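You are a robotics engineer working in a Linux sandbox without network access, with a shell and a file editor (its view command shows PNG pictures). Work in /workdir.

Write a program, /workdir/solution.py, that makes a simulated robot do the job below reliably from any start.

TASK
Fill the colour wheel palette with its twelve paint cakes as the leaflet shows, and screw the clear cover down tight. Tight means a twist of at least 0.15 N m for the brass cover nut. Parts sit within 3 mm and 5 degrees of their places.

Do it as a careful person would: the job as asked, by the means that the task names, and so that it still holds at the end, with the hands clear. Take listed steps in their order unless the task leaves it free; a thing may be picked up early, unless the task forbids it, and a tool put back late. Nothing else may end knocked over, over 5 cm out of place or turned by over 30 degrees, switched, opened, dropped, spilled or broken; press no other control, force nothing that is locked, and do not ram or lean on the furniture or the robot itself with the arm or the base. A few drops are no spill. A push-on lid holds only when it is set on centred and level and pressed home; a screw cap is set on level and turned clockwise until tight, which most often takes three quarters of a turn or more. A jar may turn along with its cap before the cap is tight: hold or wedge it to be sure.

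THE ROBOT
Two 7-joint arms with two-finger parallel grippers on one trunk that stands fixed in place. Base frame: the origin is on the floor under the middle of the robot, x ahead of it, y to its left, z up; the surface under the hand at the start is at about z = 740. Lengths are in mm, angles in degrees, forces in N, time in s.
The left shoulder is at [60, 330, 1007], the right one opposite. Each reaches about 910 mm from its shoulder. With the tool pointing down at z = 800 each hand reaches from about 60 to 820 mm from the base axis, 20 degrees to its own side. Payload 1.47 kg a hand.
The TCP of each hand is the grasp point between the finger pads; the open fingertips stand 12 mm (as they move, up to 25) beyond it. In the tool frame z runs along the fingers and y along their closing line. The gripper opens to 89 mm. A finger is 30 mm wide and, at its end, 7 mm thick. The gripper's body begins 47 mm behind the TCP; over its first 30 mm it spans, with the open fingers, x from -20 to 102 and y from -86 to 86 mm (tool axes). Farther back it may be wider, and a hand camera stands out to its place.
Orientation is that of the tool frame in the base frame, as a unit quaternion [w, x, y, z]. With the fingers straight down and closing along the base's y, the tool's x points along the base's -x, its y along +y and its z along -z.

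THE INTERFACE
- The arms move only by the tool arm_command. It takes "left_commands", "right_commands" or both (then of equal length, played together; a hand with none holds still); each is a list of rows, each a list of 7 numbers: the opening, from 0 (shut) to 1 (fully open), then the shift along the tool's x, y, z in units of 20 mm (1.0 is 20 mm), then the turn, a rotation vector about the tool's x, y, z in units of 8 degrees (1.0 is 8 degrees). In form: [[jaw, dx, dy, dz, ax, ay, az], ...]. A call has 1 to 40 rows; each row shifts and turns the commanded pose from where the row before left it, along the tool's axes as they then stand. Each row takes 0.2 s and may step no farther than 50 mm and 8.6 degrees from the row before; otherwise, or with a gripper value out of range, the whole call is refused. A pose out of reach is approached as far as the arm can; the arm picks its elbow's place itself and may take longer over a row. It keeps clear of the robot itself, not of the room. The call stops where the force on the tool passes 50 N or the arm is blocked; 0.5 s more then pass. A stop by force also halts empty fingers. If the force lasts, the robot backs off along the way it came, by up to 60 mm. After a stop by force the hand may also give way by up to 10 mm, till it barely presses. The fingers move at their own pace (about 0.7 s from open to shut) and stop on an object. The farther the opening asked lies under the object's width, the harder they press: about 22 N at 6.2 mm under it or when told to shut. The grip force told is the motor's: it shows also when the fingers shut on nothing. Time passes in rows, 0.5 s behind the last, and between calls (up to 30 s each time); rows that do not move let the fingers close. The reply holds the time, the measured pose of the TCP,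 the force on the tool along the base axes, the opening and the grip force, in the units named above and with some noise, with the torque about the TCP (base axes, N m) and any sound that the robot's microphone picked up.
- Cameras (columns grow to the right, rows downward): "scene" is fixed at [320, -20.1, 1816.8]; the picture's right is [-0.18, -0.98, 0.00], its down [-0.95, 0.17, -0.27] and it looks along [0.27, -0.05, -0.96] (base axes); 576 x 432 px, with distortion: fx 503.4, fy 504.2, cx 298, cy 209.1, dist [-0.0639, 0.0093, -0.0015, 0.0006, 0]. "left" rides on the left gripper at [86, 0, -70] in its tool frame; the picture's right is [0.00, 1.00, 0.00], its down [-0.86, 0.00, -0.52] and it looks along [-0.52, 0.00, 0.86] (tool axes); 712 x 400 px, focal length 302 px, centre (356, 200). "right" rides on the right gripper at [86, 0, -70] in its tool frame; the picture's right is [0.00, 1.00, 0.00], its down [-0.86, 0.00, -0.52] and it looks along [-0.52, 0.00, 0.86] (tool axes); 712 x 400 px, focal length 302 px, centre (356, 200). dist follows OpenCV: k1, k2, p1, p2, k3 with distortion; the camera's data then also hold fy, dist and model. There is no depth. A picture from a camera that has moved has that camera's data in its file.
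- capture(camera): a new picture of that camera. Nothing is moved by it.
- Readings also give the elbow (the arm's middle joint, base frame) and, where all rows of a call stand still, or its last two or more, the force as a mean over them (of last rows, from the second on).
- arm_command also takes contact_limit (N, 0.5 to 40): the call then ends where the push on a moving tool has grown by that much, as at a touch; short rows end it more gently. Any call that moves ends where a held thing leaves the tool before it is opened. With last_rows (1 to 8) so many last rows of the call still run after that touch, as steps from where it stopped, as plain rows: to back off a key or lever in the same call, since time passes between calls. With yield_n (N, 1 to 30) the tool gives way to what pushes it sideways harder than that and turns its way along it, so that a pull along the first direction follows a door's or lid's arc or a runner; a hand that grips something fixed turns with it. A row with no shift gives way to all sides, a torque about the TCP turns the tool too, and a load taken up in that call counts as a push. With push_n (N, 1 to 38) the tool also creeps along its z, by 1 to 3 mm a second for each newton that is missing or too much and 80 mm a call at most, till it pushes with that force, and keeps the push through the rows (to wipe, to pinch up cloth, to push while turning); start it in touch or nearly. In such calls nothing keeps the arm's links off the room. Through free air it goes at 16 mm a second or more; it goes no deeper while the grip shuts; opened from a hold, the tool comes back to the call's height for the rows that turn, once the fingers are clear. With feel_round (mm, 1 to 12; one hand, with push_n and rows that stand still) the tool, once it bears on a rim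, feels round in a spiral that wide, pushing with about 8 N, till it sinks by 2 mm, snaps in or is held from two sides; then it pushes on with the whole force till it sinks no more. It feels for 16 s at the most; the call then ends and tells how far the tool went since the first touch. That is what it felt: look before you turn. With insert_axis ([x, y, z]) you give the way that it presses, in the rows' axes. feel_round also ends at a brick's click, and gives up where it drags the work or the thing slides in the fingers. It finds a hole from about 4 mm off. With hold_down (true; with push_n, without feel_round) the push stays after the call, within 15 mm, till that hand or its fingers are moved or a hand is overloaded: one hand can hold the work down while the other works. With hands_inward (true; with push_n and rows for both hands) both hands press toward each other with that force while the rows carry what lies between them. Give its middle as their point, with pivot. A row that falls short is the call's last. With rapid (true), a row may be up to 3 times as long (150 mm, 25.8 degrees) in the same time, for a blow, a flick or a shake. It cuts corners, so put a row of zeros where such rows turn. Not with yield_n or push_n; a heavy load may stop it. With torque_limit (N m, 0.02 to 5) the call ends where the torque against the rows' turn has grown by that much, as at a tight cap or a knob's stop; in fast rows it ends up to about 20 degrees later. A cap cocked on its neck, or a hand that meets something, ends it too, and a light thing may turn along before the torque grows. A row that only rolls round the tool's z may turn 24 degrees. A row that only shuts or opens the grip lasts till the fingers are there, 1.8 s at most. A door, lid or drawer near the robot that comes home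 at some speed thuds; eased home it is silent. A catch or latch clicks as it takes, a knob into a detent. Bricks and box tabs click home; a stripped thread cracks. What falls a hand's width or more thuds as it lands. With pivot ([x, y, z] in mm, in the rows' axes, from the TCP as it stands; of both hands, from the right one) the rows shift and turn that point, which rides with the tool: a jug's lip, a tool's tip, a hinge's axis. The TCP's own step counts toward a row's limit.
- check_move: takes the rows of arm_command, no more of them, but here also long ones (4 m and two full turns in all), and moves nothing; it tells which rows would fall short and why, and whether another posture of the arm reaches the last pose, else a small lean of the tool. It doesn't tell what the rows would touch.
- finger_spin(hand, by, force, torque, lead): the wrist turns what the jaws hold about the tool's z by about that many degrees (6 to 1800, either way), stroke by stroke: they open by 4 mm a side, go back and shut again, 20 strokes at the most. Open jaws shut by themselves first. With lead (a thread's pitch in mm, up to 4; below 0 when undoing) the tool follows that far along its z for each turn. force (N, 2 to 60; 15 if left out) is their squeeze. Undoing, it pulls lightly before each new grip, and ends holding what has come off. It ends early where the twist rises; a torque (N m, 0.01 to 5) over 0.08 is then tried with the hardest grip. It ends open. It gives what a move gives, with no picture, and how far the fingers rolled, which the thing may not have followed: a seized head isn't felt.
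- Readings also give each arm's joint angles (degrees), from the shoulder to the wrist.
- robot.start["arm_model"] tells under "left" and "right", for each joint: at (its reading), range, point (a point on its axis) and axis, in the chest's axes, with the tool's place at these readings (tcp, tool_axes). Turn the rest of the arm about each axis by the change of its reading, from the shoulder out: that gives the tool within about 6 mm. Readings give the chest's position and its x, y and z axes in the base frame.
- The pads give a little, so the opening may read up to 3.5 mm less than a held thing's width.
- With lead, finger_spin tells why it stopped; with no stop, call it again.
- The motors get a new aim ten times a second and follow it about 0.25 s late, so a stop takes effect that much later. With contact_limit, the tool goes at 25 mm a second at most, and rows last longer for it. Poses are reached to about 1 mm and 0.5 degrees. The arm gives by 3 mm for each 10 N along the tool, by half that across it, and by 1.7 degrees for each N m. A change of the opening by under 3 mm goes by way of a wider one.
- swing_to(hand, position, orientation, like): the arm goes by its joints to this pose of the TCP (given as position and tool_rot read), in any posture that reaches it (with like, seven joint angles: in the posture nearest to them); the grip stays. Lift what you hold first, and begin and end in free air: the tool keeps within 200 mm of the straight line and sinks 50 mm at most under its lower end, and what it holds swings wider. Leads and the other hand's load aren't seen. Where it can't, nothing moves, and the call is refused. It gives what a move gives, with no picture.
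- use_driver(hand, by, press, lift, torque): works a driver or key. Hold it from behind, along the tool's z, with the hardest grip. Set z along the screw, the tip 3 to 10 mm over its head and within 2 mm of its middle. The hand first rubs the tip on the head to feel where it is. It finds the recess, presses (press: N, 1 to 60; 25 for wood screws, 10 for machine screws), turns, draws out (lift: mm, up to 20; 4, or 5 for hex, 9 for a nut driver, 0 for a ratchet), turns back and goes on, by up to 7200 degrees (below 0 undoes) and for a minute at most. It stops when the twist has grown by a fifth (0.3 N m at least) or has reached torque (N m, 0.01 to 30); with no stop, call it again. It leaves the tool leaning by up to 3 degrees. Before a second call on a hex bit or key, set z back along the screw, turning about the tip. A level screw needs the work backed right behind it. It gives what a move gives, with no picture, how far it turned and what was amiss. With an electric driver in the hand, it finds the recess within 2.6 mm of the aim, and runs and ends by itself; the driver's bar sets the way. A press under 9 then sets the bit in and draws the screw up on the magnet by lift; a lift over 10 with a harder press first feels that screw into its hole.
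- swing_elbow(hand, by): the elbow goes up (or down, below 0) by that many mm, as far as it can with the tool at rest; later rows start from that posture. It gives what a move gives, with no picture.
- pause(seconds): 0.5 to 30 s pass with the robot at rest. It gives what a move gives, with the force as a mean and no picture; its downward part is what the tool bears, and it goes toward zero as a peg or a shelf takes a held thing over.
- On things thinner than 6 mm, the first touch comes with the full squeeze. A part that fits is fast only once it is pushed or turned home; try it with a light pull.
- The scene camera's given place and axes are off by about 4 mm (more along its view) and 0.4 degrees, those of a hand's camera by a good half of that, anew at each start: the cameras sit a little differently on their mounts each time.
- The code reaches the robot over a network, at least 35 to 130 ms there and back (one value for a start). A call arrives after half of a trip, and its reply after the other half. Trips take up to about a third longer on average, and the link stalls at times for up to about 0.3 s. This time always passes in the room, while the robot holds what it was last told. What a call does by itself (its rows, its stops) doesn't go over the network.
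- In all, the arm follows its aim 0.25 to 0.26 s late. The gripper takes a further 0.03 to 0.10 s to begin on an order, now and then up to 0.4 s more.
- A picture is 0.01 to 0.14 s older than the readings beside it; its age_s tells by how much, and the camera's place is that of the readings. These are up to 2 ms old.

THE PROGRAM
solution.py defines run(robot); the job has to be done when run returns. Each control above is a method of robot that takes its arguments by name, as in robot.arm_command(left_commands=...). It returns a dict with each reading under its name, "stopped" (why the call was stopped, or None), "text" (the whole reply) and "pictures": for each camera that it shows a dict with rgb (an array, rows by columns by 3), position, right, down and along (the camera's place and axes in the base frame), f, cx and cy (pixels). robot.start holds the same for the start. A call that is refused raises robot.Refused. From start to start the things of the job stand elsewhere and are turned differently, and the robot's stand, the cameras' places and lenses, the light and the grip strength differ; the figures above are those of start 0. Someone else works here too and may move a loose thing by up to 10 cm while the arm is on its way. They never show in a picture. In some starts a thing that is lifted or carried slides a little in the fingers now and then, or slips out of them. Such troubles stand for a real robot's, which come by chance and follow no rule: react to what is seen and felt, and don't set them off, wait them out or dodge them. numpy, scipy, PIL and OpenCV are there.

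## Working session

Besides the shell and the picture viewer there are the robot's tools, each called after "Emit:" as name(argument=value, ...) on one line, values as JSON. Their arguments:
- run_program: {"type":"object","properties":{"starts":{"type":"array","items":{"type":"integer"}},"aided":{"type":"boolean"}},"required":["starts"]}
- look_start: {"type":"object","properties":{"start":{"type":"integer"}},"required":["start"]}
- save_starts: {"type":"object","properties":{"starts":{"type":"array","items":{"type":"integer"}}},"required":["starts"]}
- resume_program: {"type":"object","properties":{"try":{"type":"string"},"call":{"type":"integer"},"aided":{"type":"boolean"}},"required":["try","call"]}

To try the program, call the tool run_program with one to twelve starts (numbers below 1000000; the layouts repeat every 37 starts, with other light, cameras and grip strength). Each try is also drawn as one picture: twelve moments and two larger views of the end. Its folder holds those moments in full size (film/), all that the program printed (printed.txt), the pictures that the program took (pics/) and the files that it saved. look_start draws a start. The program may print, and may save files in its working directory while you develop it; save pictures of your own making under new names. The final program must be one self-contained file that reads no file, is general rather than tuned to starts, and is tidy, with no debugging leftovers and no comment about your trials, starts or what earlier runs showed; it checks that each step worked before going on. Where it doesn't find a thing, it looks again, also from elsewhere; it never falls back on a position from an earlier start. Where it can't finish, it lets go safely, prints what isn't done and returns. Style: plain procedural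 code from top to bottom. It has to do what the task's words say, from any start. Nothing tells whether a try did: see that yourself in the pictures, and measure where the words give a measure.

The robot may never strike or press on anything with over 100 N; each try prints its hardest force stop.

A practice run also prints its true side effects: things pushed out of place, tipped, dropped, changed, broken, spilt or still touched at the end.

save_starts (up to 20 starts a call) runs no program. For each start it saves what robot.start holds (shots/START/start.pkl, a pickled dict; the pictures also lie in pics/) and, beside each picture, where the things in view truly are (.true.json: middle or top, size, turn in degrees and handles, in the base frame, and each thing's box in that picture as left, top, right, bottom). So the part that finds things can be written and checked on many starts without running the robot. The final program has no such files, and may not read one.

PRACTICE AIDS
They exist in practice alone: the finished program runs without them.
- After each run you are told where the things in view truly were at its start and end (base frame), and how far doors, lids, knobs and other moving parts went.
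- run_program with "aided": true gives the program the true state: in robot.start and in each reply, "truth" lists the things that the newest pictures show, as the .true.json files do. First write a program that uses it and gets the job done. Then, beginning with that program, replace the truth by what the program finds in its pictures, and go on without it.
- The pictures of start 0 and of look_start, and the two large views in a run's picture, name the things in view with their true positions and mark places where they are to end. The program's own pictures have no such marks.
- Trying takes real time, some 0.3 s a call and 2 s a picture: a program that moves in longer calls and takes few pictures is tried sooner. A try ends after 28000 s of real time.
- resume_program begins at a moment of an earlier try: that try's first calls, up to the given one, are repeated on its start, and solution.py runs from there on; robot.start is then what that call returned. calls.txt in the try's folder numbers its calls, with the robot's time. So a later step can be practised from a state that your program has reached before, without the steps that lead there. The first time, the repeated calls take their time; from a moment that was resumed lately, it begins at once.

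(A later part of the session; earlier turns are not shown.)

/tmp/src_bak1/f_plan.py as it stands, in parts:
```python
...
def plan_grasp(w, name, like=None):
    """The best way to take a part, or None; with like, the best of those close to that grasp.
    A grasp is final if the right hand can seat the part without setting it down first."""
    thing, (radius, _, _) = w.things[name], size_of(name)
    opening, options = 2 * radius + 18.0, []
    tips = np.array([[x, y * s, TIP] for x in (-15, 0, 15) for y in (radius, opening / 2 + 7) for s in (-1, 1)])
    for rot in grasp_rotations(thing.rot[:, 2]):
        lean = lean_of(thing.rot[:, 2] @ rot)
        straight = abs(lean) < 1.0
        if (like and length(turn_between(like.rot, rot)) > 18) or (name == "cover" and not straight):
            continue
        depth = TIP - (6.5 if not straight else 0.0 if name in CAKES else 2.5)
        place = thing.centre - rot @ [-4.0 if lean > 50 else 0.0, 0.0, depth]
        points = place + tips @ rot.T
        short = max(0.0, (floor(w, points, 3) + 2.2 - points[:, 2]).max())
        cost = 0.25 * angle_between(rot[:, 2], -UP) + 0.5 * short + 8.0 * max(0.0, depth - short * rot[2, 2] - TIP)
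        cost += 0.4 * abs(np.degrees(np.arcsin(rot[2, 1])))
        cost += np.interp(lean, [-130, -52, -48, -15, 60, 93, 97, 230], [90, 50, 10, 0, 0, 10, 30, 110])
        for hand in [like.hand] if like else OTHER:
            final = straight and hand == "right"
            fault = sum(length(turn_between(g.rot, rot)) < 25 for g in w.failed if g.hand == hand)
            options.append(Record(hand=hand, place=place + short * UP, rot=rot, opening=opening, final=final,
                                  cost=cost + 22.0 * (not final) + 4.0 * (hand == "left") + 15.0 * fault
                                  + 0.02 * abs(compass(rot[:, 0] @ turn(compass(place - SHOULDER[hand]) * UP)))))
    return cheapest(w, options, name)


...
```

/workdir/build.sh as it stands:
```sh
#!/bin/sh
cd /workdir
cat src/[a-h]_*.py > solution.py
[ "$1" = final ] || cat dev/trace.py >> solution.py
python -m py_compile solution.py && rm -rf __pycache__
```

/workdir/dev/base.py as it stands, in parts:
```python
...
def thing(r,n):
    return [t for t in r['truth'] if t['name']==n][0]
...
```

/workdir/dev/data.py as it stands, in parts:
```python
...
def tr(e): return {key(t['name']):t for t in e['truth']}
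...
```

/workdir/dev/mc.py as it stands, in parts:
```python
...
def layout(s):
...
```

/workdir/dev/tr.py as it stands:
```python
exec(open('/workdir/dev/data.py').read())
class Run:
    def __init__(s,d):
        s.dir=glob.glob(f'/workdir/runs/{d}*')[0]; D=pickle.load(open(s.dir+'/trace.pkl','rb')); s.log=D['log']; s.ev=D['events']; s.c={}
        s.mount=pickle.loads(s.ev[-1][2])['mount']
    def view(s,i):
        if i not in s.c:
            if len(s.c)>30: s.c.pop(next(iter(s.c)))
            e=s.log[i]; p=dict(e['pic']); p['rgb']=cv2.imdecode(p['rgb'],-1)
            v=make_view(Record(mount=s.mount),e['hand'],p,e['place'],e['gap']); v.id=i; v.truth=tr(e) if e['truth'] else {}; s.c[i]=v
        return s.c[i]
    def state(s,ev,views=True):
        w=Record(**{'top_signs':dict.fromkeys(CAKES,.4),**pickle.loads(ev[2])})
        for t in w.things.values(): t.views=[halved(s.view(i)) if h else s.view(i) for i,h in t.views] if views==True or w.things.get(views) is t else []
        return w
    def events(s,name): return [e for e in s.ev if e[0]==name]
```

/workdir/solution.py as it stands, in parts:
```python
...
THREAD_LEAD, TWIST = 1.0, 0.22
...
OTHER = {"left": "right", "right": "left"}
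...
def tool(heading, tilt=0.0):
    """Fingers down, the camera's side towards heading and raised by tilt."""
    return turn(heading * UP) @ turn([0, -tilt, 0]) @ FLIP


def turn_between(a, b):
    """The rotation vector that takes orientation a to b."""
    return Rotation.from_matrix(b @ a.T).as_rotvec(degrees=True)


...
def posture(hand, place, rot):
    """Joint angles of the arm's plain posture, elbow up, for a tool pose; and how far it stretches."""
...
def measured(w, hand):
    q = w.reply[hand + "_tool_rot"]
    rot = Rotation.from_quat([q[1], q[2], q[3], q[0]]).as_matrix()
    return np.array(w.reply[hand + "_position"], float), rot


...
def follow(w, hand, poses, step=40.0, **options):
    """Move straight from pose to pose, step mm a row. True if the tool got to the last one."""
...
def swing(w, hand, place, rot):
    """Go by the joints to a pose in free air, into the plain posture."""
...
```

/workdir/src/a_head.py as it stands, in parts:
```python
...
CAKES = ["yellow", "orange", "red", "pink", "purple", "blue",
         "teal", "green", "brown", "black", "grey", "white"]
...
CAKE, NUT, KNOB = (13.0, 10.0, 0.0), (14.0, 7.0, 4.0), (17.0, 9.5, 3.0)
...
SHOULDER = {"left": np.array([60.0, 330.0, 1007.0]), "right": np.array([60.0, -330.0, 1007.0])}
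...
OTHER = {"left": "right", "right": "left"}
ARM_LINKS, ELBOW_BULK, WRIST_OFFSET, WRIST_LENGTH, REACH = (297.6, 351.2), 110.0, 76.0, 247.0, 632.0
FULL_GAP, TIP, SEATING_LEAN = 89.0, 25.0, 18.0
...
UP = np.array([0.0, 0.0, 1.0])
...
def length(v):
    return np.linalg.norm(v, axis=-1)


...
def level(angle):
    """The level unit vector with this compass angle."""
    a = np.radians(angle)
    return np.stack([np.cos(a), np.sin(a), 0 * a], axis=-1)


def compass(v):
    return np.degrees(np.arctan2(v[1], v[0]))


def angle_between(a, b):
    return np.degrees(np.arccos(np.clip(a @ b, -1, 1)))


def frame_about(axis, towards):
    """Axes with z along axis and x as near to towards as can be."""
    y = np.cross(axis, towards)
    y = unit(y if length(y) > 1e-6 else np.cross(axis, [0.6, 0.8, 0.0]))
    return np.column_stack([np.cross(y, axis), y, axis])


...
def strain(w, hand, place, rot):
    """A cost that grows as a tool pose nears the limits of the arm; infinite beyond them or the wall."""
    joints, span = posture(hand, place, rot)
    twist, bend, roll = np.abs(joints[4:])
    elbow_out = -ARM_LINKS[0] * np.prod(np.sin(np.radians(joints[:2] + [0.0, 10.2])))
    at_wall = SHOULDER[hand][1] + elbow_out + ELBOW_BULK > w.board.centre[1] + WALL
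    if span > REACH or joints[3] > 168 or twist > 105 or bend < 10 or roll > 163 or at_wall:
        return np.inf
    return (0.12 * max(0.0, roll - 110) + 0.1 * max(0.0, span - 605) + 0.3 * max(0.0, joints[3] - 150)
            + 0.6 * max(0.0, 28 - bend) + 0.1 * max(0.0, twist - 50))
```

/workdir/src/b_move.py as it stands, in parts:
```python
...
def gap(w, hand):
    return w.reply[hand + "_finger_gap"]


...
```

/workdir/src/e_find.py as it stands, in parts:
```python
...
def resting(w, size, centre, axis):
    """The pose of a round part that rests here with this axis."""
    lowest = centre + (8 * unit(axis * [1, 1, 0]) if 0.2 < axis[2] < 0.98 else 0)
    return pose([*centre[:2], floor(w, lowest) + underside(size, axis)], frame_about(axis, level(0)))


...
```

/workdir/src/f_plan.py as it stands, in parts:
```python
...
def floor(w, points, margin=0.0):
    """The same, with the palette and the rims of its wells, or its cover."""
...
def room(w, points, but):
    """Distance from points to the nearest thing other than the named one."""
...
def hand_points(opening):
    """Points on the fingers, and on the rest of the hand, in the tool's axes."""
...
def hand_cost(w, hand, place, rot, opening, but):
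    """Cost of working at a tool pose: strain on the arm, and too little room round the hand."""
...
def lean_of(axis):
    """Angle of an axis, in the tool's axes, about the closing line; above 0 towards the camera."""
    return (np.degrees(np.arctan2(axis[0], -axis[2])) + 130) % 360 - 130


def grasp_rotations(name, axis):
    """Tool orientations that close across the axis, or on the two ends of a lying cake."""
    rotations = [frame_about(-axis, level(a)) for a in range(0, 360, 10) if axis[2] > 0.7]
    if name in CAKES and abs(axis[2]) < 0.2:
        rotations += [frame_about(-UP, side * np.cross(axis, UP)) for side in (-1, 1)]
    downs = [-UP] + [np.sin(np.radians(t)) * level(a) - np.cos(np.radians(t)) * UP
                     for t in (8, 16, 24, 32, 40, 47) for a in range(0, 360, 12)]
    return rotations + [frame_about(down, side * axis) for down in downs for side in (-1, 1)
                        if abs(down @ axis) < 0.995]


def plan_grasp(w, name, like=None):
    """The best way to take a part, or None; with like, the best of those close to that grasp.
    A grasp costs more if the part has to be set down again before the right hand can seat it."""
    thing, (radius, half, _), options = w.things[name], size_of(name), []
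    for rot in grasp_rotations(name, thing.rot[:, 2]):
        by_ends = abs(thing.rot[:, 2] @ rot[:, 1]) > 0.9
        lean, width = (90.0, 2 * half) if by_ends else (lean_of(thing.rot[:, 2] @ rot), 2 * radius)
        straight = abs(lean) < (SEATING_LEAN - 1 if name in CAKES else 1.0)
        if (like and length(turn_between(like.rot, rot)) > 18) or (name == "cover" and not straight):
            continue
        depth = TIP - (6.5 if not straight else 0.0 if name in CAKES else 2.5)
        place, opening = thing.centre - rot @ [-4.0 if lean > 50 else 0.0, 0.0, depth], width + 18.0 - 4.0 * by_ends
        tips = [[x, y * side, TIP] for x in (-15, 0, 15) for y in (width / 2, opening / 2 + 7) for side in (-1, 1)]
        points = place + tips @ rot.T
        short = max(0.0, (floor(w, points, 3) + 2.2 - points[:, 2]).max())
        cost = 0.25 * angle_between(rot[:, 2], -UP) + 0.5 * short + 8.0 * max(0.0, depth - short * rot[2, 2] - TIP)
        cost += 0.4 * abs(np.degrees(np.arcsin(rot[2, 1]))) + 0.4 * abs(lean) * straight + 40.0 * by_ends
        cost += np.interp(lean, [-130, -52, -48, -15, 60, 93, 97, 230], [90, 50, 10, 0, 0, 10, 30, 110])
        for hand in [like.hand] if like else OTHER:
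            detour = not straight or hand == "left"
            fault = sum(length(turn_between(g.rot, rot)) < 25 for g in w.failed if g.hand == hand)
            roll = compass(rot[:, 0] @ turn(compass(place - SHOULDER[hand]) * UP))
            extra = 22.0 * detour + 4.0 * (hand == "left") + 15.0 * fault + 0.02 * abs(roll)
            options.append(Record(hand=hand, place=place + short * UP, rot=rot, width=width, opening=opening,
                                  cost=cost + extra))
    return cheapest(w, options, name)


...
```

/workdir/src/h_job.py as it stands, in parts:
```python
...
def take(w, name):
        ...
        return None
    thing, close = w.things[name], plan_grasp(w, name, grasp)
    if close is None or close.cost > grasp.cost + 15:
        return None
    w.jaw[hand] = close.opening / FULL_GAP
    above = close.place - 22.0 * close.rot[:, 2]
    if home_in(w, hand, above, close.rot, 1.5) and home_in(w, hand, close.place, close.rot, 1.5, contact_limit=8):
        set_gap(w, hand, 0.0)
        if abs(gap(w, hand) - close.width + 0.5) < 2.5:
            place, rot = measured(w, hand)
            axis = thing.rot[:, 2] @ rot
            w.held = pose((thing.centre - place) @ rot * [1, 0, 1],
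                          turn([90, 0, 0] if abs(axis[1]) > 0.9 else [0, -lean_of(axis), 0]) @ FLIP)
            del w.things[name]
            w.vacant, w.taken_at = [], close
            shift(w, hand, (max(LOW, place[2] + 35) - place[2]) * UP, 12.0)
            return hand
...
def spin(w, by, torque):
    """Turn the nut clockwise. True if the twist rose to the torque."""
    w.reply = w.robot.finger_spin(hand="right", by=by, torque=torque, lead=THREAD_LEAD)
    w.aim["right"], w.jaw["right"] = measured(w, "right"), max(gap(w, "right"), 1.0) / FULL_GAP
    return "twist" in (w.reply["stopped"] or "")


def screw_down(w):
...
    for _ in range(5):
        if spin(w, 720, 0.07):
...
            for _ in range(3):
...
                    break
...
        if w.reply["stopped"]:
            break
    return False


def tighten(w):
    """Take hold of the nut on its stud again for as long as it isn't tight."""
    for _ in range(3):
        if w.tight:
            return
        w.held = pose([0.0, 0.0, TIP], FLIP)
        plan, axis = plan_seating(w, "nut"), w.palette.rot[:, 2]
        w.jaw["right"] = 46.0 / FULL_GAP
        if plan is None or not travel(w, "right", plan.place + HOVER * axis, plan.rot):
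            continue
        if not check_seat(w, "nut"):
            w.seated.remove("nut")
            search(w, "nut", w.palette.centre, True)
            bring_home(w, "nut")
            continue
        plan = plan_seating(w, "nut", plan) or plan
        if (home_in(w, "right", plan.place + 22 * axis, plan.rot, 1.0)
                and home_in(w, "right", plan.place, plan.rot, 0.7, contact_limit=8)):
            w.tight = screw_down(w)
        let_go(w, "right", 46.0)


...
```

```bash
cd /workdir && python - <<'E'
p='src/h_job.py'; s=open(p).read()
old=s[s.index('def screw_down'):s.index('def tighten')]
new='''def screw_down(w):
    """Run the nut down gently, tighten it, and follow up for as long as the fingers hold. True if it is tight."""
    for _ in range(5):
        if spin(w, 720, 0.07):
            tight = any(spin(w, 30, share * TWIST) for share in (1.0, 1.0, 1.0, 0.8))
            for _ in range(3):
                if not (tight and spin(w, 10, 1.15 * TWIST)):
                    break
            return tight
        if w.reply["stopped"]:
            break
    return False


'''
open(p,'w').write(s.replace(old,new))
E
grep -c "plan_grasp None" runs/0[1-3]*/trace.txt | grep -v ":0"; grep -c DROP runs/0[12]*/trace.txt | grep -v ":0" | awk -F: '{s+=$2} END {print s" forced drops"}'
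cat > /tmp/reach.py <<'E'
def run(robot):
    w = Record(robot=robot, reply=robot.start, jaw={hand: 1.0 for hand in OTHER},things={},seated=[])
    w.aim = {hand: measured(w, hand) for hand in OTHER}
    print([j['range'] for j in robot.start['arm_model']['left']['joints']] if 'joints' in robot.start['arm_model']['left'] else robot.start['arm_model']['left'])
    swing(w,'left',np.array([600.,300,900]),tool(0))
    for heading,tilt in ((-13,42),(-30,44),(-42,46)):
        rot=tool(heading,tilt)
        follow(w,'left',[(np.array([780.,250,830]),rot)])
        for x in range(880,945,8):
            p=np.array([x,250.,790]); ok=follow(w,'left',[(p,rot)],8.0)
            m=measured(w,'left')
            print(heading,x,'span %.0f'%posture('left',p,rot)[1],ok,(m[0]-p).round(1),turn_between(m[1],rot).round(1),np.round(w.reply['left_joint angles']),(w.reply['stopped'] or '')[:60])
            if not ok: break
E
cat src/[a-g]_*.py /tmp/reach.py > solution.py
```

```text
runs/018_start15/trace.txt:3
runs/021_start34/trace.txt:1
runs/021_start35/trace.txt:1
runs/021_start36/trace.txt:3
runs/032_start38/trace.txt:17
138 forced drops
```

Emit:
run_program(starts=[38], aided=true)

```text
start 38: the program ran to its end; ended at 35 s after 23 calls; force stops 0; side effects: none; picture: runs/034_start38/film.png
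truly, at the start (base frame, mm): colour wheel palette middle [386.0, -86.0, 776.0], turned -179.0 degrees; yellow paint cake middle [760.0, 203.0, 759.0], turned -164.0 degrees; orange paint cake middle [795.0, 140.0, 753.0], turned 91.0 degrees; red paint cake middle [662.0, 29.0, 759.0], turned -12.0 degrees; pink paint cake middle [739.0, -17.0, 759.0], turned 177.0 degrees; purple paint cake middle [598.0, 161.0, 759.0], turned 131.0 degrees; blue paint cake middle [600.0, 7.0, 759.0], turned 22.0 degrees; teal paint cake middle [598.0, 223.0, 759.0], turned -170.0 degrees; green paint cake middle [655.0, 106.0, 759.0], turned 178.0 degrees; brown paint cake middle [717.0, 273.0, 750.0], turned -34.0 degrees; black paint cake middle [358.0, 250.0, 750.0], turned 77.0 degrees; grey paint cake middle [427.0, 53.0, 753.0], turned 93.0 degrees; white paint cake middle [505.0, 142.0, 759.0], turned 19.0 degrees; clear palette cover middle [638.0, -383.0, 758.0], turned 77.0 degrees; brass cover nut middle [714.0, -95.0, 756.0], turned 126.0 degrees; paint project board middle [610.0, -115.0, 744.0], turned -90.0 degrees
truly, at the end (base frame, mm): colour wheel palette middle [386.0, -86.0, 776.0], turned -179.0 degrees; yellow paint cake middle [760.0, 203.0, 759.0], turned -164.0 degrees; orange paint cake middle [795.0, 140.0, 753.0], turned 91.0 degrees; red paint cake middle [662.0, 29.0, 759.0], turned -12.0 degrees; pink paint cake middle [739.0, -17.0, 759.0], turned 177.0 degrees; purple paint cake middle [598.0, 161.0, 759.0], turned 131.0 degrees; blue paint cake middle [600.0, 7.0, 759.0], turned 22.0 degrees; teal paint cake middle [598.0, 223.0, 759.0], turned -170.0 degrees; green paint cake middle [655.0, 106.0, 759.0], turned 178.0 degrees; brown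 paint cake middle [717.0, 273.0, 750.0], turned -34.0 degrees; black paint cake middle [358.0, 250.0, 750.0], turned 77.0 degrees; grey paint cake middle [427.0, 53.0, 753.0], turned 93.0 degrees; white paint cake middle [505.0, 142.0, 759.0], turned 19.0 degrees; clear palette cover middle [638.0, -383.0, 758.0], turned 77.0 degrees; brass cover nut middle [714.0, -95.0, 756.0], turned 126.0 degrees; paint project board middle [610.0, -115.0, 744.0], turned -90.0 degrees
{'at': [36.62, -23.14, -15.15, 119.15, -5.94, 83.31, -156.64], 'range': [[-175.0, 175.0], [-116.0, 118.0], [-175.0, 175.0], [-3.0, 181.0], [-175.0, 175.0], [-95.0, 178.0], [-175.0, 175.0]], 'point': [[60.0, 330.0, 0.0], [60.0, 330.0, 0.0], [-32.4, 398.7, 269.4], [13.2, 381.9, 289.3], [336.9, 251.0, 326.0], [336.9, 251.0, 326.0], [406.7, 220.9, 229.0]], 'axis': [[0.0, 0.0, -1.0], [0.5966, 0.8026, 0.0], [0.3155, -0.2345, -0.9195], [0.3829, 0.9181, -0.1027], [-0.9119, 0.3934, 0.1165], [0.3961, 0.9182, 0.0], [0.0001, 0.0, 1.0]], 'slides': [False, False, False, False, False, False, False], 'tcp': [406.7, 220.9, 79.2], 'tool_axes': [[-1.0, -0.0004, 0.0001], [-0.0004, 1.0, 0.0], [-0.0001, 0.0, -1.0]]}
-13 880 span 611 True [ 0.5 -1.   0.6] [ 0.1 -0.1  0.2] [  0.  66.   9.  63.   3.  10. -15.] 
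-13 888 span 618 True [ 0.3 -0.3  0. ] [ 0.1 -0.1  0.2] [  0.  68.   9.  59.   3.  12. -15.] 
-13 896 span 626 True [ 0.7 -0.5  0.1] [ 0.2 -0.   0.2] [  1.  71.   8.  54.   2.  14. -15.] 
-13 904 span 633 True [ 0.9 -0.4 -0.1] [ 0.2 -0.   0.2] [  1.  74.   8.  48.   2.  17. -15.] 
-13 912 span 641 True [ 0.3 -0.8 -0.7] [ 0.2 -0.   0.2] [  2.  78.   8.  40.   2.  21. -14.] 
-13 920 span 649 True [-0.9 -0.6 -0.4] [ 0.2 -0.   0.2] [  2.  84.   8.  29.   2.  26. -14.] 
-13 928 span 657 False [-8.9 -0.3 -0.4] [ 0.2 -0.   0.2] [  2.  84.   8.  29.   2.  26. -14.] 
-30 880 span 622 True [0.5 0.4 0.5] [-0.2  0.2 -0.1] [-13.  71.  30.  60.  -2.  16. -40.] 
-30 888 span 629 True [0.3 0.  0.2] [-0.2  0.2 -0.2] [-12.  73.  29.  55.  -2.  18. -40.] 
-30 896 span 636 True [0.7 0.  0.5] [-0.2  0.2 -0.1] [-10.  76.  29.  49.  -2.  21. -40.] 
-30 904 span 642 True [-0.1 -0.3  1.6] [-0.2  0.2 -0.1] [ -8.  79.  29.  43.  -2.  24. -40.] 
-30 912 span 648 True [0.4 0.7 0.8] [-0.3  0.2 -0.1] [ -5.  85.  29.  30.  -2.  30. -40.] 
-30 920 span 656 True [-7.   0.2  0.1] [-0.2  0.1 -0.1] [ -3.  88.  28.  22.  -2.  33. -40.] 
-30 928 span 664 False [-14.6   0.8   1. ] [-0.2  0.2 -0.2] [ -3.  89.  28.  21.  -2.  34. -41.] 
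-42 880 span 633 True [ 0.8  3.1 -2. ] [-0.  -0.3 -0.2] [-17.  77.  40.  51.  -2.  27. -57.] 
-42 888 span 640 True [ 0.8  2.9 -1.8] [-0.  -0.3 -0.2] [-15.  80.  40.  44.  -2.  30. -57.] 
-42 896 span 646 True [ 1.1  2.8 -1.9] [-0.  -0.3 -0.2] [-11.  84.  39.  34.  -2.  35. -57.] 
-42 904 span 653 True [-4.2  2.6 -2.5] [-0.  -0.3 -0.2] [ -7.  90.  39.  22.  -2.  41. -57.] 
-42 912 span 661 False [-12.1   2.9  -2. ] [-0.  -0.3 -0.2] [ -7.  89.  39.  22.  -2.  41. -57.]
```

```bash
cd /workdir && cat $(ls -d runs/03[4-9]_start38 | tail -1)/printed.txt | cut -c1-200
```

```text
{'at': [36.62, -23.14, -15.15, 119.15, -5.94, 83.31, -156.64], 'range': [[-175.0, 175.0], [-116.0, 118.0], [-175.0, 175.0], [-3.0, 181.0], [-175.0, 175.0], [-95.0, 178.0], [-175.0, 175.0]], 'point': [
-13 880 span 611 True [ 0.5 -1.   0.6] [ 0.1 -0.1  0.2] [  0.  66.   9.  63.   3.  10. -15.] 
-13 888 span 618 True [ 0.3 -0.3  0. ] [ 0.1 -0.1  0.2] [  0.  68.   9.  59.   3.  12. -15.] 
-13 896 span 626 True [ 0.7 -0.5  0.1] [ 0.2 -0.   0.2] [  1.  71.   8.  54.   2.  14. -15.] 
-13 904 span 633 True [ 0.9 -0.4 -0.1] [ 0.2 -0.   0.2] [  1.  74.   8.  48.   2.  17. -15.] 
-13 912 span 641 True [ 0.3 -0.8 -0.7] [ 0.2 -0.   0.2] [  2.  78.   8.  40.   2.  21. -14.] 
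-13 920 span 649 True [-0.9 -0.6 -0.4] [ 0.2 -0.   0.2] [  2.  84.   8.  29.   2.  26. -14.] 
-13 928 span 657 False [-8.9 -0.3 -0.4] [ 0.2 -0.   0.2] [  2.  84.   8.  29.   2.  26. -14.] 
-30 880 span 622 True [0.5 0.4 0.5] [-0.2  0.2 -0.1] [-13.  71.  30.  60.  -2.  16. -40.] 
-30 888 span 629 True [0.3 0.  0.2] [-0.2  0.2 -0.2] [-12.  73.  29.  55.  -2.  18. -40.] 
-30 896 span 636 True [0.7 0.  0.5] [-0.2  0.2 -0.1] [-10.  76.  29.  49.  -2.  21. -40.] 
-30 904 span 642 True [-0.1 -0.3  1.6] [-0.2  0.2 -0.1] [ -8.  79.  29.  43.  -2.  24. -40.] 
-30 912 span 648 True [0.4 0.7 0.8] [-0.3  0.2 -0.1] [ -5.  85.  29.  30.  -2.  30. -40.] 
-30 920 span 656 True [-7.   0.2  0.1] [-0.2  0.1 -0.1] [ -3.  88.  28.  22.  -2.  33. -40.] 
-30 928 span 664 False [-14.6   0.8   1. ] [-0.2  0.2 -0.2] [ -3.  89.  28.  21.  -2.  34. -41.] 
-42 880 span 633 True [ 0.8  3.1 -2. ] [-0.  -0.3 -0.2] [-17.  77.  40.  51.  -2.  27. -57.] 
-42 888 span 640 True [ 0.8  2.9 -1.8] [-0.  -0.3 -0.2] [-15.  80.  40.  44.  -2.  30. -57.] 
-42 896 span 646 True [ 1.1  2.8 -1.9] [-0.  -0.3 -0.2] [-11.  84.  39.  34.  -2.  35. -57.] 
-42 904 span 653 True [-4.2  2.6 -2.5] [-0.  -0.3 -0.2] [ -7.  90.  39.  22.  -2.  41. -57.] 
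-42 912 span 661 False [-12.1   2.9  -2. ] [-0.  -0.3 -0.2] [ -7.  89.  39.  22.  -2.  41. -57.] 
```

```bash
cd /workdir && cp -r src /tmp/src_before_skew && python - <<'E'
def sub(p,a,b):
    s=open(p).read(); assert s.count(a)==1,(p,a,s.count(a)); open(p,'w').write(s.replace(a,b))
sub('src/a_head.py','76.0, 247.0, 632.0','76.0, 247.0, 644.0')
sub('src/a_head.py','''    return (0.12 * max(0.0, roll - 110) + 0.1 * max(0.0, span - 605) + 0.3 * max(0.0, joints[3] - 150)
            + 0.6 * max(0.0, 28 - bend) + 0.1 * max(0.0, twist - 50))''',
'''    return (0.12 * max(0.0, roll - 110) + np.interp(span, [605, 631, 633, REACH], [0, 2.6, 40, 60])
            + 0.3 * max(0.0, joints[3] - 150) + 0.6 * max(0.0, 28 - bend) + 0.1 * max(0.0, twist - 50))''')
p='src/f_plan.py'
sub(p,'''    """Tool orientations that close across the axis, or on the two ends of a lying cake."""''',
'''    """Tool orientations that close across the axis; for a lying cake also on its two ends, or askew."""''')
sub(p,'''        rotations += [frame_about(-UP, side * np.cross(axis, UP)) for side in (-1, 1)]
''','''        rotations += [frame_about(-UP, side * np.cross(axis, UP)) for side in (-1, 1)]
        rotations += [tool(a, t) for a in range(-90, 91, 6) for t in (24, 32, 40, 47)]
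''')
sub(p,'''        by_ends = abs(thing.rot[:, 2] @ rot[:, 1]) > 0.9
        lean, width = (90.0, 2 * half) if by_ends else (lean_of(thing.rot[:, 2] @ rot), 2 * radius)
        straight = abs(lean) < (SEATING_LEAN - 1 if name in CAKES else 1.0)
''','''        along = min(abs(thing.rot[:, 2] @ rot[:, 1]), 1.0)
        by_ends, askew = along > 0.9, 0.01 < along < 0.99
        lean = 90.0 if by_ends else lean_of(thing.rot[:, 2] @ rot)
        width = 2 * (half * along + radius * np.sqrt(1 - along ** 2))
        straight = abs(lean) < (SEATING_LEAN - 1 if name in CAKES else 1.0)
''')
sub(p,'''0.4 * abs(lean) * straight + 40.0 * by_ends
''','''0.4 * abs(lean) * straight
        cost += 40.0 * by_ends + 70.0 * askew
''')
sub(p,'''options.append(Record(hand=hand, place=place + short * UP, rot=rot, width=width, opening=opening,
                                  cost=cost + extra))''','''options.append(Record(hand=hand, place=place + short * UP, rot=rot, opening=opening, cost=cost + extra,
                                  gaps=((2 * half if askew else width) - 3.0, width + 2.0)))''')
sub('src/h_job.py','if abs(gap(w, hand) - close.width + 0.5) < 2.5:','if close.gaps[0] < gap(w, hand) < close.gaps[1]:')
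E
sed -n 120,166p src/f_plan.py
cat > dev/far.py <<'E'
exec(open('/workdir/dev/tr.py').read())
R=Run('032_start38'); ev=R.events('search')[2]; w=R.state(ev,views=False)
t=w.things['orange']; t0=time.time()
g=plan_grasp(w,'orange'); print(time.time()-t0)
print(g, compass(g.rot[:,0]),angle_between(g.rot[:,2],-UP),posture(g.hand,g.place,g.rot),(t.centre-g.place)@g.rot,t.rot[:,2]@g.rot)
f,b=(g.place+p@g.rot.T for p in hand_points(g.opening)); print(room(w,f,'orange').min(),room(w,b,'orange').min())
E
python dev/far.py; (timeout 500 python dev/mc.py 1 2 > /tmp/mc1.txt &  timeout 500 python dev/mc.py 2 2 > /tmp/mc2.txt; wait); cat /tmp/mc1.txt /tmp/mc2.txt | grep -v skip | cut -c1-150
```

```text
    """Angle of an axis, in the tool's axes, about the closing line; above 0 towards the camera."""
    return (np.degrees(np.arctan2(axis[0], -axis[2])) + 130) % 360 - 130


def grasp_rotations(name, axis):
    """Tool orientations that close across the axis; for a lying cake also on its two ends, or askew."""
    rotations = [frame_about(-axis, level(a)) for a in range(0, 360, 10) if axis[2] > 0.7]
    if name in CAKES and abs(axis[2]) < 0.2:
        rotations += [frame_about(-UP, side * np.cross(axis, UP)) for side in (-1, 1)]
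        rotations += [tool(a, t) for a in range(-90, 91, 6) for t in (24, 32, 40, 47)]
    downs = [-UP] + [np.sin(np.radians(t)) * level(a) - np.cos(np.radians(t)) * UP
                     for t in (8, 16, 24, 32, 40, 47) for a in range(0, 360, 12)]
    return rotations + [frame_about(down, side * axis) for down in downs for side in (-1, 1)
                        if abs(down @ axis) < 0.995]


def plan_grasp(w, name, like=None):
    """The best way to take a part, or None; with like, the best of those close to that grasp.
    A grasp costs more if the part has to be set down again before the right hand can seat it."""
    thing, (radius, half, _), options = w.things[name], size_of(name), []
    for rot in grasp_rotations(name, thing.rot[:, 2]):
        along = min(abs(thing.rot[:, 2] @ rot[:, 1]), 1.0)
        by_ends, askew = along > 0.9, 0.01 < along < 0.99
        lean = 90.0 if by_ends else lean_of(thing.rot[:, 2] @ rot)
        width = 2 * (half * along + radius * np.sqrt(1 - along ** 2))
        straight = abs(lean) < (SEATING_LEAN - 1 if name in CAKES else 1.0)
        if (like and length(turn_between(like.rot, rot)) > 18) or (name == "cover" and not straight):
            continue
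        depth = TIP - (6.5 if not straight else 0.0 if name in CAKES else 2.5)
        place, opening = thing.centre - rot @ [-4.0 if lean > 50 else 0.0, 0.0, depth], width + 18.0 - 4.0 * by_ends
        tips = [[x, y * side, TIP] for x in (-15, 0, 15) for y in (width / 2, opening / 2 + 7) for side in (-1, 1)]
        points = place + tips @ rot.T
        short = max(0.0, (floor(w, points, 3) + 2.2 - points[:, 2]).max())
        cost = 0.25 * angle_between(rot[:, 2], -UP) + 0.5 * short + 8.0 * max(0.0, depth - short * rot[2, 2] - TIP)
        cost += 0.4 * abs(np.degrees(np.arcsin(rot[2, 1]))) + 0.4 * abs(lean) * straight
        cost += 40.0 * by_ends + 70.0 * askew
        cost += np.interp(lean, [-130, -52, -48, -15, 60, 93, 97, 230], [90, 50, 10, 0, 0, 10, 30, 110])
        for hand in [like.hand] if like else OTHER:
            detour = not straight or hand == "left"
            fault = sum(length(turn_between(g.rot, rot)) < 25 for g in w.failed if g.hand == hand)
            roll = compass(rot[:, 0] @ turn(compass(place - SHOULDER[hand]) * UP))
            extra = 22.0 * detour + 4.0 * (hand == "left") + 15.0 * fault + 0.02 * abs(roll)
            options.append(Record(hand=hand, place=place + short * UP, rot=rot, opening=opening, cost=cost + extra,
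                                  gaps=((2 * half if askew else width) - 3.0, width + 2.0)))
    return cheapest(w, options, name)


3.808152675628662
namespace(hand='left', place=array([880.11, 140.71, 779.21]), rot=array([[ 0.77, -0.24,  0.59],
       [ 0.05, -0.9 , -0.43],
       [ 0.64,  0.36, -0.68]]), opening=np.float64(44.0), cost=np.float64(237.22681939230546), gaps=(np.float64(23.0), np.float64(28.0))) 3.5327872927711197 47.0 (array([ 11.67,  74.09,   0.  ,  47.17,  51.78,  22.55, -37.07]), np.float64(634.5245937443949)) [-11.04  -3.96  26.03] [ 0.73 -0.    0.68]
6.157685648427957 3.5836507289811834
3 blue [797. 136. 753.] -> [890. 108. 753.] lying far 896 leaf [100. 273.] 165
16 teal [816.  91. 750.] -> [856.  74. 750.]  far 874 leaf [ 66. 239.] 150
1 orange [795. 140. 753.] -> [864. 125. 753.] lying far 868 leaf [ 74. 240.] 199
1 orange [795. 140. 753.] -> [871. 118. 753.] lying far 876 leaf [ 81. 233.] None
3 blue [797. 136. 753.] -> [825.  71. 753.] lying far 847 leaf [ 35. 236.] None
```

```bash
cd /workdir && cat > dev/far.py <<'E'
exec(open('/workdir/dev/tr.py').read())
R=Run('032_start38'); ev=R.events('search')[2]; w=R.state(ev,views=False)
t=w.things['orange']; name='orange'
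for op in (42,50):
 for tilt in (32,40,47,55):
  for a in range(-60,-17,6):
    rot=tool(a,tilt); place=t.centre-rot@[0,0,20]
    tips=np.array([[x,y*s,TIP] for x in(-15,0,15) for y in (13,29) for s in(-1,1)])
    pts=place+tips@rot.T; short=max(0,(floor(w,pts,3)+2.2-pts[:,2]).max()); place=place+short*UP
    j,span=posture('left',place,rot)
    f,b=(place+p@rot.T for p in hand_points(op)); rb=room(w,b,name)
    if span<650: print(op,tilt,a,'span',round(span),round(strain(w,'left',place,rot),1),'short',round(short),'room',round(room(w,f,name).min()),round(rb.min()),hand_points(op)[1][rb.argmin()],round(hand_cost(w,'left',place,rot,op,name),0))
E
python dev/far.py
```

```text
42 32 -18 span 649 inf short 1 room 1 -13 [ 20.  53. -22.] inf
42 40 -42 span 647 inf short 3 room 5 -8 [104.  26. -47.] inf
42 40 -36 span 641 54.8 short 3 room 4 -7 [104.  26. -47.] 412.0
42 40 -30 span 636 48.5 short 3 room 4 -5 [104.  26. -47.] 360.0
42 40 -24 span 632 29.5 short 3 room 3 -8 [ 20.  53. -22.] 417.0
42 40 -18 span 629 9.6 short 3 room 2 -11 [ 20.  53. -22.] 480.0
42 47 -48 span 646 inf short 4 room 7 2 [104.  26. -47.] inf
42 47 -42 span 638 50.2 short 4 room 6 2 [104.  26. -47.] 181.0
42 47 -36 span 633 41.1 short 4 room 5 2 [104.  26. -47.] 170.0
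42 47 -30 span 629 10.2 short 4 room 4 -2 [ 20.  53. -22.] 230.0
42 47 -24 span 630 12.8 short 4 room 4 -6 [ 20.  53. -22.] 379.0
42 47 -18 span 639 60.1 short 4 room 3 -10 [ 20.  53. -22.] inf
42 55 -54 span 647 inf short 4 room 9 16 [104.  26. -47.] inf
42 55 -48 span 640 54.1 short 4 room 7 15 [104.  26. -47.] 61.0
42 55 -42 span 633 44.1 short 4 room 6 12 [ 20.  53. -22.] 53.0
42 55 -36 span 630 10.6 short 4 room 6 6 [ 20.  53. -22.] 25.0
42 55 -30 span 635 54.6 short 4 room 5 1 [ 20.  53. -22.] 197.0
50 32 -18 span 649 inf short 1 room -3 -17 [ 20.  57. -22.] inf
50 40 -42 span 647 inf short 3 room 2 -8 [104.  26. -47.] inf
50 40 -36 span 641 54.8 short 3 room 1 -7 [104.  26. -47.] 412.0
50 40 -30 span 636 48.5 short 3 room 1 -8 [ 20.  57. -22.] 432.0
50 40 -24 span 632 29.5 short 3 room -1 -12 [ 20.  57. -22.] 514.0
50 40 -18 span 629 9.6 short 3 room -2 -15 [ 20.  57. -22.] 581.0
50 47 -48 span 646 inf short 4 room 4 2 [104.  26. -47.] inf
50 47 -42 span 638 50.2 short 4 room 3 2 [104.  26. -47.] 181.0
50 47 -36 span 633 41.1 short 4 room 2 0 [ 20.  57. -22.] 227.0
50 47 -30 span 629 10.2 short 4 room 1 -5 [ 20.  57. -22.] 322.0
50 47 -24 span 630 12.8 short 4 room 0 -10 [ 20.  57. -22.] 476.0
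50 47 -18 span 639 60.1 short 4 room -1 -13 [ 20.  57. -22.] inf
50 55 -54 span 647 inf short 4 room 7 16 [104.  26. -47.] inf
50 55 -48 span 640 54.1 short 4 room 5 15 [ 20.  57. -22.] 65.0
50 55 -42 span 633 44.1 short 4 room 3 9 [ 20.  57. -22.] 57.0
50 55 -36 span 630 10.6 short 4 room 2 3 [ 20.  57. -22.] 105.0
50 55 -30 span 635 54.6 short 4 room 2 -2 [ 20.  57. -22.] 289.0
```

```bash
cd /workdir && python - <<'E'
def sub(p,a,b):
    s=open(p).read(); assert s.count(a)==1,(p,a,s.count(a)); open(p,'w').write(s.replace(a,b))
p='src/f_plan.py'
sub(p,'for t in (24, 32, 40, 47)]','for t in (32, 40, 47, 55)]')
sub(p,'for t in (8, 16, 24, 32, 40, 47) for a','for t in (8, 16, 24, 32, 40, 47, 55) for a')
sub(p,'''        place, opening = thing.centre - rot @ [-4.0 if lean > 50 else 0.0, 0.0, depth], width + 18.0 - 4.0 * by_ends
''','''        place = thing.centre - rot @ [-4.0 if lean > 50 else 0.0, 0.0, depth]
        opening = width + (14.0 if by_ends or askew else 18.0)
''')
E
cat > dev/far.py <<'E'
exec(open('/workdir/dev/mc.py').read().split("if __name__")[0])
def show(w,n):
    t=w.things[n];t0=time.time();g=plan_grasp(w,n)
    if g is None: print(n,t.centre,None); return
    f,b=(g.place+p@g.rot.T for p in hand_points(g.opening))
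    print(n,t.centre,'%s h%.0f t%.0f cost %.0f span %.0f'%(g.hand,compass(g.rot[:,2]),angle_between(g.rot[:,2],-UP),g.cost,posture(g.hand,g.place,g.rot)[1]),(t.centre-g.place)@g.rot,t.rot[:,2]@g.rot,'room %.0f %.0f'%(room(w,f,n).min(),room(w,b,n).min()),'%.1fs'%(time.time()-t0))
for s,n,c,a in [(1,'orange',[888,133],-15),(1,'orange',[871,118],0),(1,'orange',[864,125],0),(3,'blue',[825,71],0),(3,'blue',[890,108],0),(24,'yellow',[891,94],None),(16,'teal',[856,74],None),(1,'orange',[900,200],40),(1,'orange',[880,150],80)]:
    w,T=layout(s); w.things[n]=resting(w,CAKE,np.array(c+[750.]),UP if a is None else level(a)); show(w,n)
# does the choice change on the plain layouts?
import importlib
new=plan_grasp
G={}
for f in sorted(glob.glob('/tmp/src_before_skew/[a-h]*.py')): exec(open(f).read(),G)
d=0;N=0
for s in range(37):
    w,T=layout(s)
    if w is None: continue
    for n in list(w.things):
        if length(w.things[n].centre-SHOULDER['right'])>750 or w.things[n].rot[2,2]<.99:
            a,b=G['plan_grasp'](w,n),new(w,n);N+=1
            if length(a.place-b.place)>.1: d+=1; print('differs',s,'old cost %.0f'%a.cost,end=' '); show(w,n)
        del w.things[n]
print(N,d)
E
timeout 570 python dev/far.py
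```

```text
orange [888. 133. 753.] left h-36 t55 cost 146 span 630 [-13.28  -6.21  26.32] [ 0.64 -0.    0.76] room 8 8 2.8s
orange [871. 118. 753.] None
orange [864. 125. 753.] left h-48 t55 cost 171 span 623 [-10.83 -13.22  28.92] [0.84 0.   0.55] room 2 11 3.8s
blue [825.  71. 753.] left h-72 t55 cost 222 span 642 [ -6.69 -14.44  28.79] [0.97 0.   0.25] room 2 30 4.7s
blue [890. 108. 753.] left h-24 t47 cost 131 span 631 [-11.33  -4.78  26.66] [0.74 0.   0.67] room 31 18 2.5s
yellow [891.  94. 750.] left h-36 t55 cost 93 span 634 [-8.05 -0.   21.33] [ 0.82  0.   -0.57] room 16 17 3.5s
teal [856.  74. 750.] left h-48 t47 cost 154 span 629 [-5.56  0.   23.69] [ 0.73  0.   -0.68] room -2 12 3.5s
orange [900. 200. 753.] left h0 t40 cost 133 span 631 [-9.51 -6.04 28.24] [0.87 0.   0.49] room 71 48 2.4s
orange [880. 150. 753.] left h-24 t40 cost 114 span 622 [-2.22 -9.33 29.82] [ 0.99 -0.   -0.16] room 39 25 1.8s
differs 12 old cost 36 yellow [796. 239. 754.] left h-12 t8 cost 36 span 630 [-0.03 -0.29 20.54] [ 0.4  -0.   -0.92] room 60 65 0.8s
differs 18 old cost 39 grey [753. 202. 753.] left h60 t8 cost 40 span 619 [-4.  -0.  18.5] [ 0.99  0.   -0.12] room 134 42 0.4s
differs 29 old cost 29 grey [742. 154. 759.] left h-12 t8 cost 31 span 591 [ 0.  0. 25.] [ 0.14  0.   -0.99] room 70 64 0.5s
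207 3
```

```bash
cd /workdir && python - <<'E'
def sub(p,a,b):
    s=open(p).read(); assert s.count(a)==1,(p,a,s.count(a)); open(p,'w').write(s.replace(a,b))
sub('src/a_head.py','[605, 631, 633, REACH], [0, 2.6, 40, 60]','[605, 632, 633, REACH], [0, 2.7, 30, 45]')
p='src/f_plan.py'
sub(p,'''        cost += 40.0 * by_ends + 70.0 * askew
''','''        cost += 40.0 * by_ends + 45.0 * askew + 8.0 * max(0.0, abs((thing.centre - place - short * UP) @ rot[:, 0]) - 9)
''')
E
timeout 570 python dev/far.py
```

```text
orange [888. 133. 753.] left h-36 t47 cost 180 span 634 [-11.04  -3.96  26.03] [0.73 0.   0.68] room 9 6 3.8s
orange [871. 118. 753.] None
orange [864. 125. 753.] left h-48 t55 cost 186 span 623 [-10.83 -13.22  28.92] [0.84 0.   0.55] room 2 11 2.6s
blue [825.  71. 753.] left h-72 t55 cost 194 span 642 [-5.59 -0.   19.61] [ 0.18 -0.95  0.25] room 2 26 2.8s
blue [890. 108. 753.] left h-24 t47 cost 150 span 631 [-11.33  -4.78  26.66] [0.74 0.   0.67] room 31 18 3.3s
yellow [891.  94. 750.] left h-36 t55 cost 83 span 634 [-8.05 -0.   21.33] [ 0.82  0.   -0.57] room 16 17 3.2s
teal [856.  74. 750.] left h-60 t55 cost 142 span 641 [-8.05  0.   21.33] [ 0.82  0.   -0.57] room 0 10 3.5s
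orange [900. 200. 753.] left h-42 t55 cost 131 span 639 [-5.59  0.   19.61] [ 0.08 -0.99  0.11] room 75 40 1.9s
orange [880. 150. 753.] left h-42 t47 cost 98 span 631 [-3.37  0.   21.64] [-0.36 -0.85 -0.39] room 23 20 1.1s
differs 26 old cost 30 blue [771.  -8. 759.] right h24 t16 cost 28 span 633 [ 0.  0. 25.] [ 0.28  0.   -0.96] room 47 44 0.5s
207 1
```

```bash
cd /workdir && python - <<'E'
def sub(p,a,b):
    s=open(p).read(); assert s.count(a)==1,(p,a,s.count(a)); open(p,'w').write(s.replace(a,b))
p='src/f_plan.py'
sub(p,'''        cost += 40.0 * by_ends + 45.0 * askew + 8.0 * max(0.0, abs((thing.centre - place - short * UP) @ rot[:, 0]) - 9)
''','''        cost += 40.0 * by_ends + 45.0 * askew + 10.0 * max(0.0, short - 9.0) * (rot[2, 2] > -0.85)
''')
E
timeout 570 python dev/far.py
```

```text
orange [888. 133. 753.] left h-36 t47 cost 184 span 634 [-11.04  -3.96  26.03] [0.73 0.   0.68] room 9 6 3.5s
orange [871. 118. 753.] None
orange [864. 125. 753.] left h-60 t55 cost 222 span 643 [-5.59  0.   19.61] [ 0.29 -0.87  0.41] room 1 20 4.2s
blue [825.  71. 753.] left h-72 t55 cost 194 span 642 [-5.59 -0.   19.61] [ 0.18 -0.95  0.25] room 2 26 4.0s
blue [890. 108. 753.] left h-24 t40 cost 157 span 641 [-9.37 -3.12 25.9 ] [0.81 0.   0.59] room 30 15 3.3s
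yellow [891.  94. 750.] left h-36 t55 cost 83 span 634 [-8.05 -0.   21.33] [ 0.82  0.   -0.57] room 16 17 3.4s
teal [856.  74. 750.] left h-60 t55 cost 142 span 641 [-8.05  0.   21.33] [ 0.82  0.   -0.57] room 0 10 3.8s
orange [900. 200. 753.] left h-42 t55 cost 131 span 639 [-5.59  0.   19.61] [ 0.08 -0.99  0.11] room 75 40 2.7s
orange [880. 150. 753.] left h-42 t47 cost 98 span 631 [-3.37  0.   21.64] [-0.36 -0.85 -0.39] room 23 20 1.7s
differs 26 old cost 30 blue [771.  -8. 759.] right h24 t16 cost 28 span 633 [ 0.  0. 25.] [ 0.28  0.   -0.96] room 47 44 1.0s
207 1
```

```bash
cd /workdir && python - <<'E'
def sub(p,a,b):
    s=open(p).read(); assert s.count(a)==1,(p,a,s.count(a)); open(p,'w').write(s.replace(a,b))
p='src/f_plan.py'
sub(p,'10.0 * max(0.0, short - 9.0) * (rot[2, 2] > -0.85)','15.0 * max(0.0, short * length(rot[2, :2]) - 4.0)')
E
timeout 570 python dev/far.py; ./build.sh
```

```text
orange [888. 133. 753.] left h-42 t55 cost 193 span 635 [-5.59  0.   19.61] [ 0.51 -0.45  0.73] room 5 10 3.6s
orange [871. 118. 753.] None
orange [864. 125. 753.] left h-60 t55 cost 222 span 643 [-5.59  0.   19.61] [ 0.29 -0.87  0.41] room 1 20 4.2s
blue [825.  71. 753.] left h-72 t55 cost 194 span 642 [-5.59 -0.   19.61] [ 0.18 -0.95  0.25] room 2 26 5.1s
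blue [890. 108. 753.] left h-12 t40 cost 178 span 640 [-7.7  -1.03 23.08] [0.78 0.   0.63] room 28 5 3.7s
yellow [891.  94. 750.] left h-36 t55 cost 84 span 634 [-8.05 -0.   21.33] [ 0.82  0.   -0.57] room 16 17 3.5s
teal [856.  74. 750.] left h-60 t55 cost 143 span 641 [-8.05  0.   21.33] [ 0.82  0.   -0.57] room 0 10 3.6s
orange [900. 200. 753.] left h-42 t55 cost 131 span 639 [-5.59  0.   19.61] [ 0.08 -0.99  0.11] room 75 40 2.8s
orange [880. 150. 753.] left h-42 t47 cost 98 span 631 [-3.37  0.   21.64] [-0.36 -0.85 -0.39] room 23 20 1.8s
differs 26 old cost 30 blue [771.  -8. 759.] right h24 t16 cost 28 span 633 [ 0.  0. 25.] [ 0.28  0.   -0.96] room 47 44 1.2s
207 1
```

Emit:
run_program(starts=[38], aided=true)

```text
start 38: the program ran to its end; ended at 1101 s after 569 calls; force stops 0; side effects: none; picture: runs/035_start38/film.png
truly, at the start (base frame, mm): colour wheel palette middle [386.0, -86.0, 776.0], turned -179.0 degrees; yellow paint cake middle [760.0, 203.0, 759.0], turned -164.0 degrees; orange paint cake middle [795.0, 140.0, 753.0], turned 91.0 degrees; red paint cake middle [662.0, 29.0, 759.0], turned -12.0 degrees; pink paint cake middle [739.0, -17.0, 759.0], turned 177.0 degrees; purple paint cake middle [598.0, 161.0, 759.0], turned 131.0 degrees; blue paint cake middle [600.0, 7.0, 759.0], turned 22.0 degrees; teal paint cake middle [598.0, 223.0, 759.0], turned -170.0 degrees; green paint cake middle [655.0, 106.0, 759.0], turned 178.0 degrees; brown paint cake middle [717.0, 273.0, 750.0], turned -34.0 degrees; black paint cake middle [358.0, 250.0, 750.0], turned 77.0 degrees; grey paint cake middle [427.0, 53.0, 753.0], turned 93.0 degrees; white paint cake middle [505.0, 142.0, 759.0], turned 19.0 degrees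; clear palette cover middle [638.0, -383.0, 758.0], turned 77.0 degrees; brass cover nut middle [714.0, -95.0, 756.0], turned 126.0 degrees; paint project board middle [610.0, -115.0, 744.0], turned -90.0 degrees
truly, at the end (base frame, mm): colour wheel palette middle [381.0, -93.0, 776.0], turned -177.0 degrees; yellow paint cake middle [385.0, -168.0, 764.0], turned 175.0 degrees; orange paint cake middle [347.0, -160.0, 762.0], turned 125.0 degrees; red paint cake middle [319.0, -134.0, 761.0], turned -81.0 degrees; pink paint cake middle [306.0, -97.0, 760.0], turned 93.0 degrees; purple paint cake middle [314.0, -59.0, 760.0], turned -9.0 degrees; blue paint cake middle [340.0, -30.0, 762.0], turned 41.0 degrees; teal paint cake middle [378.0, -18.0, 764.0], turned 174.0 degrees; green paint cake middle [415.0, -26.0, 766.0], turned 120.0 degrees; brown paint cake middle [444.0, -52.0, 768.0], turned -106.0 degrees; black paint cake middle [456.0, -89.0, 768.0], turned 131.0 degrees; grey paint cake middle [448.0, -127.0, 768.0], turned 9.0 degrees; white paint cake middle [422.0, -156.0, 766.0], turned 25.0 degrees; clear palette cover middle [381.0, -93.0, 786.0], turned 126.0 degrees; brass cover nut middle [380.0, -93.0, 802.0], turned 115.0 degrees
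Done.
calls 569 pics 83 cpu 107 elbow (381.6, 1) wall 543
```

```bash
cd /workdir && d=$(ls -d runs/03[4-9]_start38 | tail -1); sed -n '/===== orange/,/===== red/p' $d/trace.txt | cut -c1-190 | head -70; grep finger_spin $d/trace.txt | cut -c1-150
```

```text
 171.7 c97 bring_home ===== orange
 171.7 c97   plan_grasp left [795. 145. 775.] h2 t16 cost72  
 180.9 c101   inspect #19 True [795.3 140.8 753. ] t90>1 s0.74 true [795. 140. 753.] t90 
 188.1 c106  take left gap 25.9 held [-4.8 -0.  21.2] lean 100 
 189.2 c108   in_hand #20 -> [-5.  -0.1 21.3] lean 100.4 sup 0.35 true [-5.1  0.1 21.4] t90 
 189.2 c108   plan_set_down left [532.  41. 779.] h60 t62 cost63  [4s]
 208.9 c115   inspect #21 True [533.9  48.9 759. ] t0>72 s0.73 true [534.  48. 759.] t0 
 208.9 c115  set_down None [5s]
 208.9 c115   plan_grasp right [534.  49. 784.] h40 t0 cost0  
 212.9 c117     swing left [  4. -28.  -0. 138.   0.  70.   4.]
 222.8 c121   inspect #22 True [534.   47.6 759. ] t0>-126 s0.69 true [534.  48. 759.] t0 
 230.7 c126  take right gap 25.4 held [ 0.6  0.  26.1] lean -0 
 236.6 c129   in_hand #23 -> [ 0.6  0.1 26.1] lean -0.2 sup 0.41 true [ 1.1 -0.5 25.7] t3 
 236.6 c129   palette_stands #23 True [387.5 -85.9 753.5] yaw -88.9 sup 0.59 
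 244.6 c138   touch [ 348.5 -151.2  793.7] [-1.2 -0.4  0.4]
 246.0 c139   ! arm_command {'push_n': 5, 'feel_round': 3} [ 348.7 -152.8  788.2] 25.4  stopped in row 3 (right hand): it sank and bears again, or is held from two sides; the commanded pose 
 252.4 c139  put_in True [ 0.1 -1.2  0.2] 
 257.1 c144   palette_stands #24 True [387.5 -86.5 753.5] yaw -88.5 sup 0.64 
 257.1 c144   sits orange n1 0.64 off [-0.8 -0.7  2.8] tilt 14.2 sup 0.44 true [ 351. -153.  762.] t3 
 258.9 c146    swing right [ 33. -21.  -0. 148.  -0.  53.  92.]
 263.3 c149   sits orange n2 0.65 off [ 0.  -1.4  2. ] tilt 14.7 sup 0.48 true [ 351. -153.  762.] t3 
 263.3 c149  check_seat True 
 263.3 c149 bring_home ===== red
 889.8 c555  ! finger_spin {'hand': 'right', 'by': 720, 'torque': 0.07, 'lead': 1.0} [378.  -92.  827.6] 41.9 720.0 
 939.3 c556  ! finger_spin {'hand': 'right', 'by': 720, 'torque': 0.07, 'lead': 1.0} [378.5 -92.4 824.8] 41.9 720.0 
 988.6 c557  ! finger_spin {'hand': 'right', 'by': 720, 'torque': 0.07, 'lead': 1.0} [378.3 -92.2 821.5] 41.9 693.0 the twist at the wrist rose to the
1045.0 c558  ! finger_spin {'hand': 'right', 'by': 30, 'torque': 0.22, 'lead': 1.0} [378.2 -92.2 821.4] 41.9 11.0 the twist at the wrist rose to the t
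1057.1 c559  ! finger_spin {'hand': 'right', 'by': 10, 'torque': 0.253, 'lead': 1.0} [378.  -92.5 821.1] 41.9 0.0 the twist at the wrist rose to the t
1069.1 c560  ! finger_spin {'hand': 'right', 'by': 10, 'torque': 0.253, 'lead': 1.0} [378.3 -92.6 820.8] 41.9 0.0 the twist at the wrist rose to the t
1080.7 c561  ! finger_spin {'hand': 'right', 'by': 10, 'torque': 0.253, 'lead': 1.0} [378.8 -92.6 820.5] 41.9 0.0 the twist at the wrist rose to the t
```

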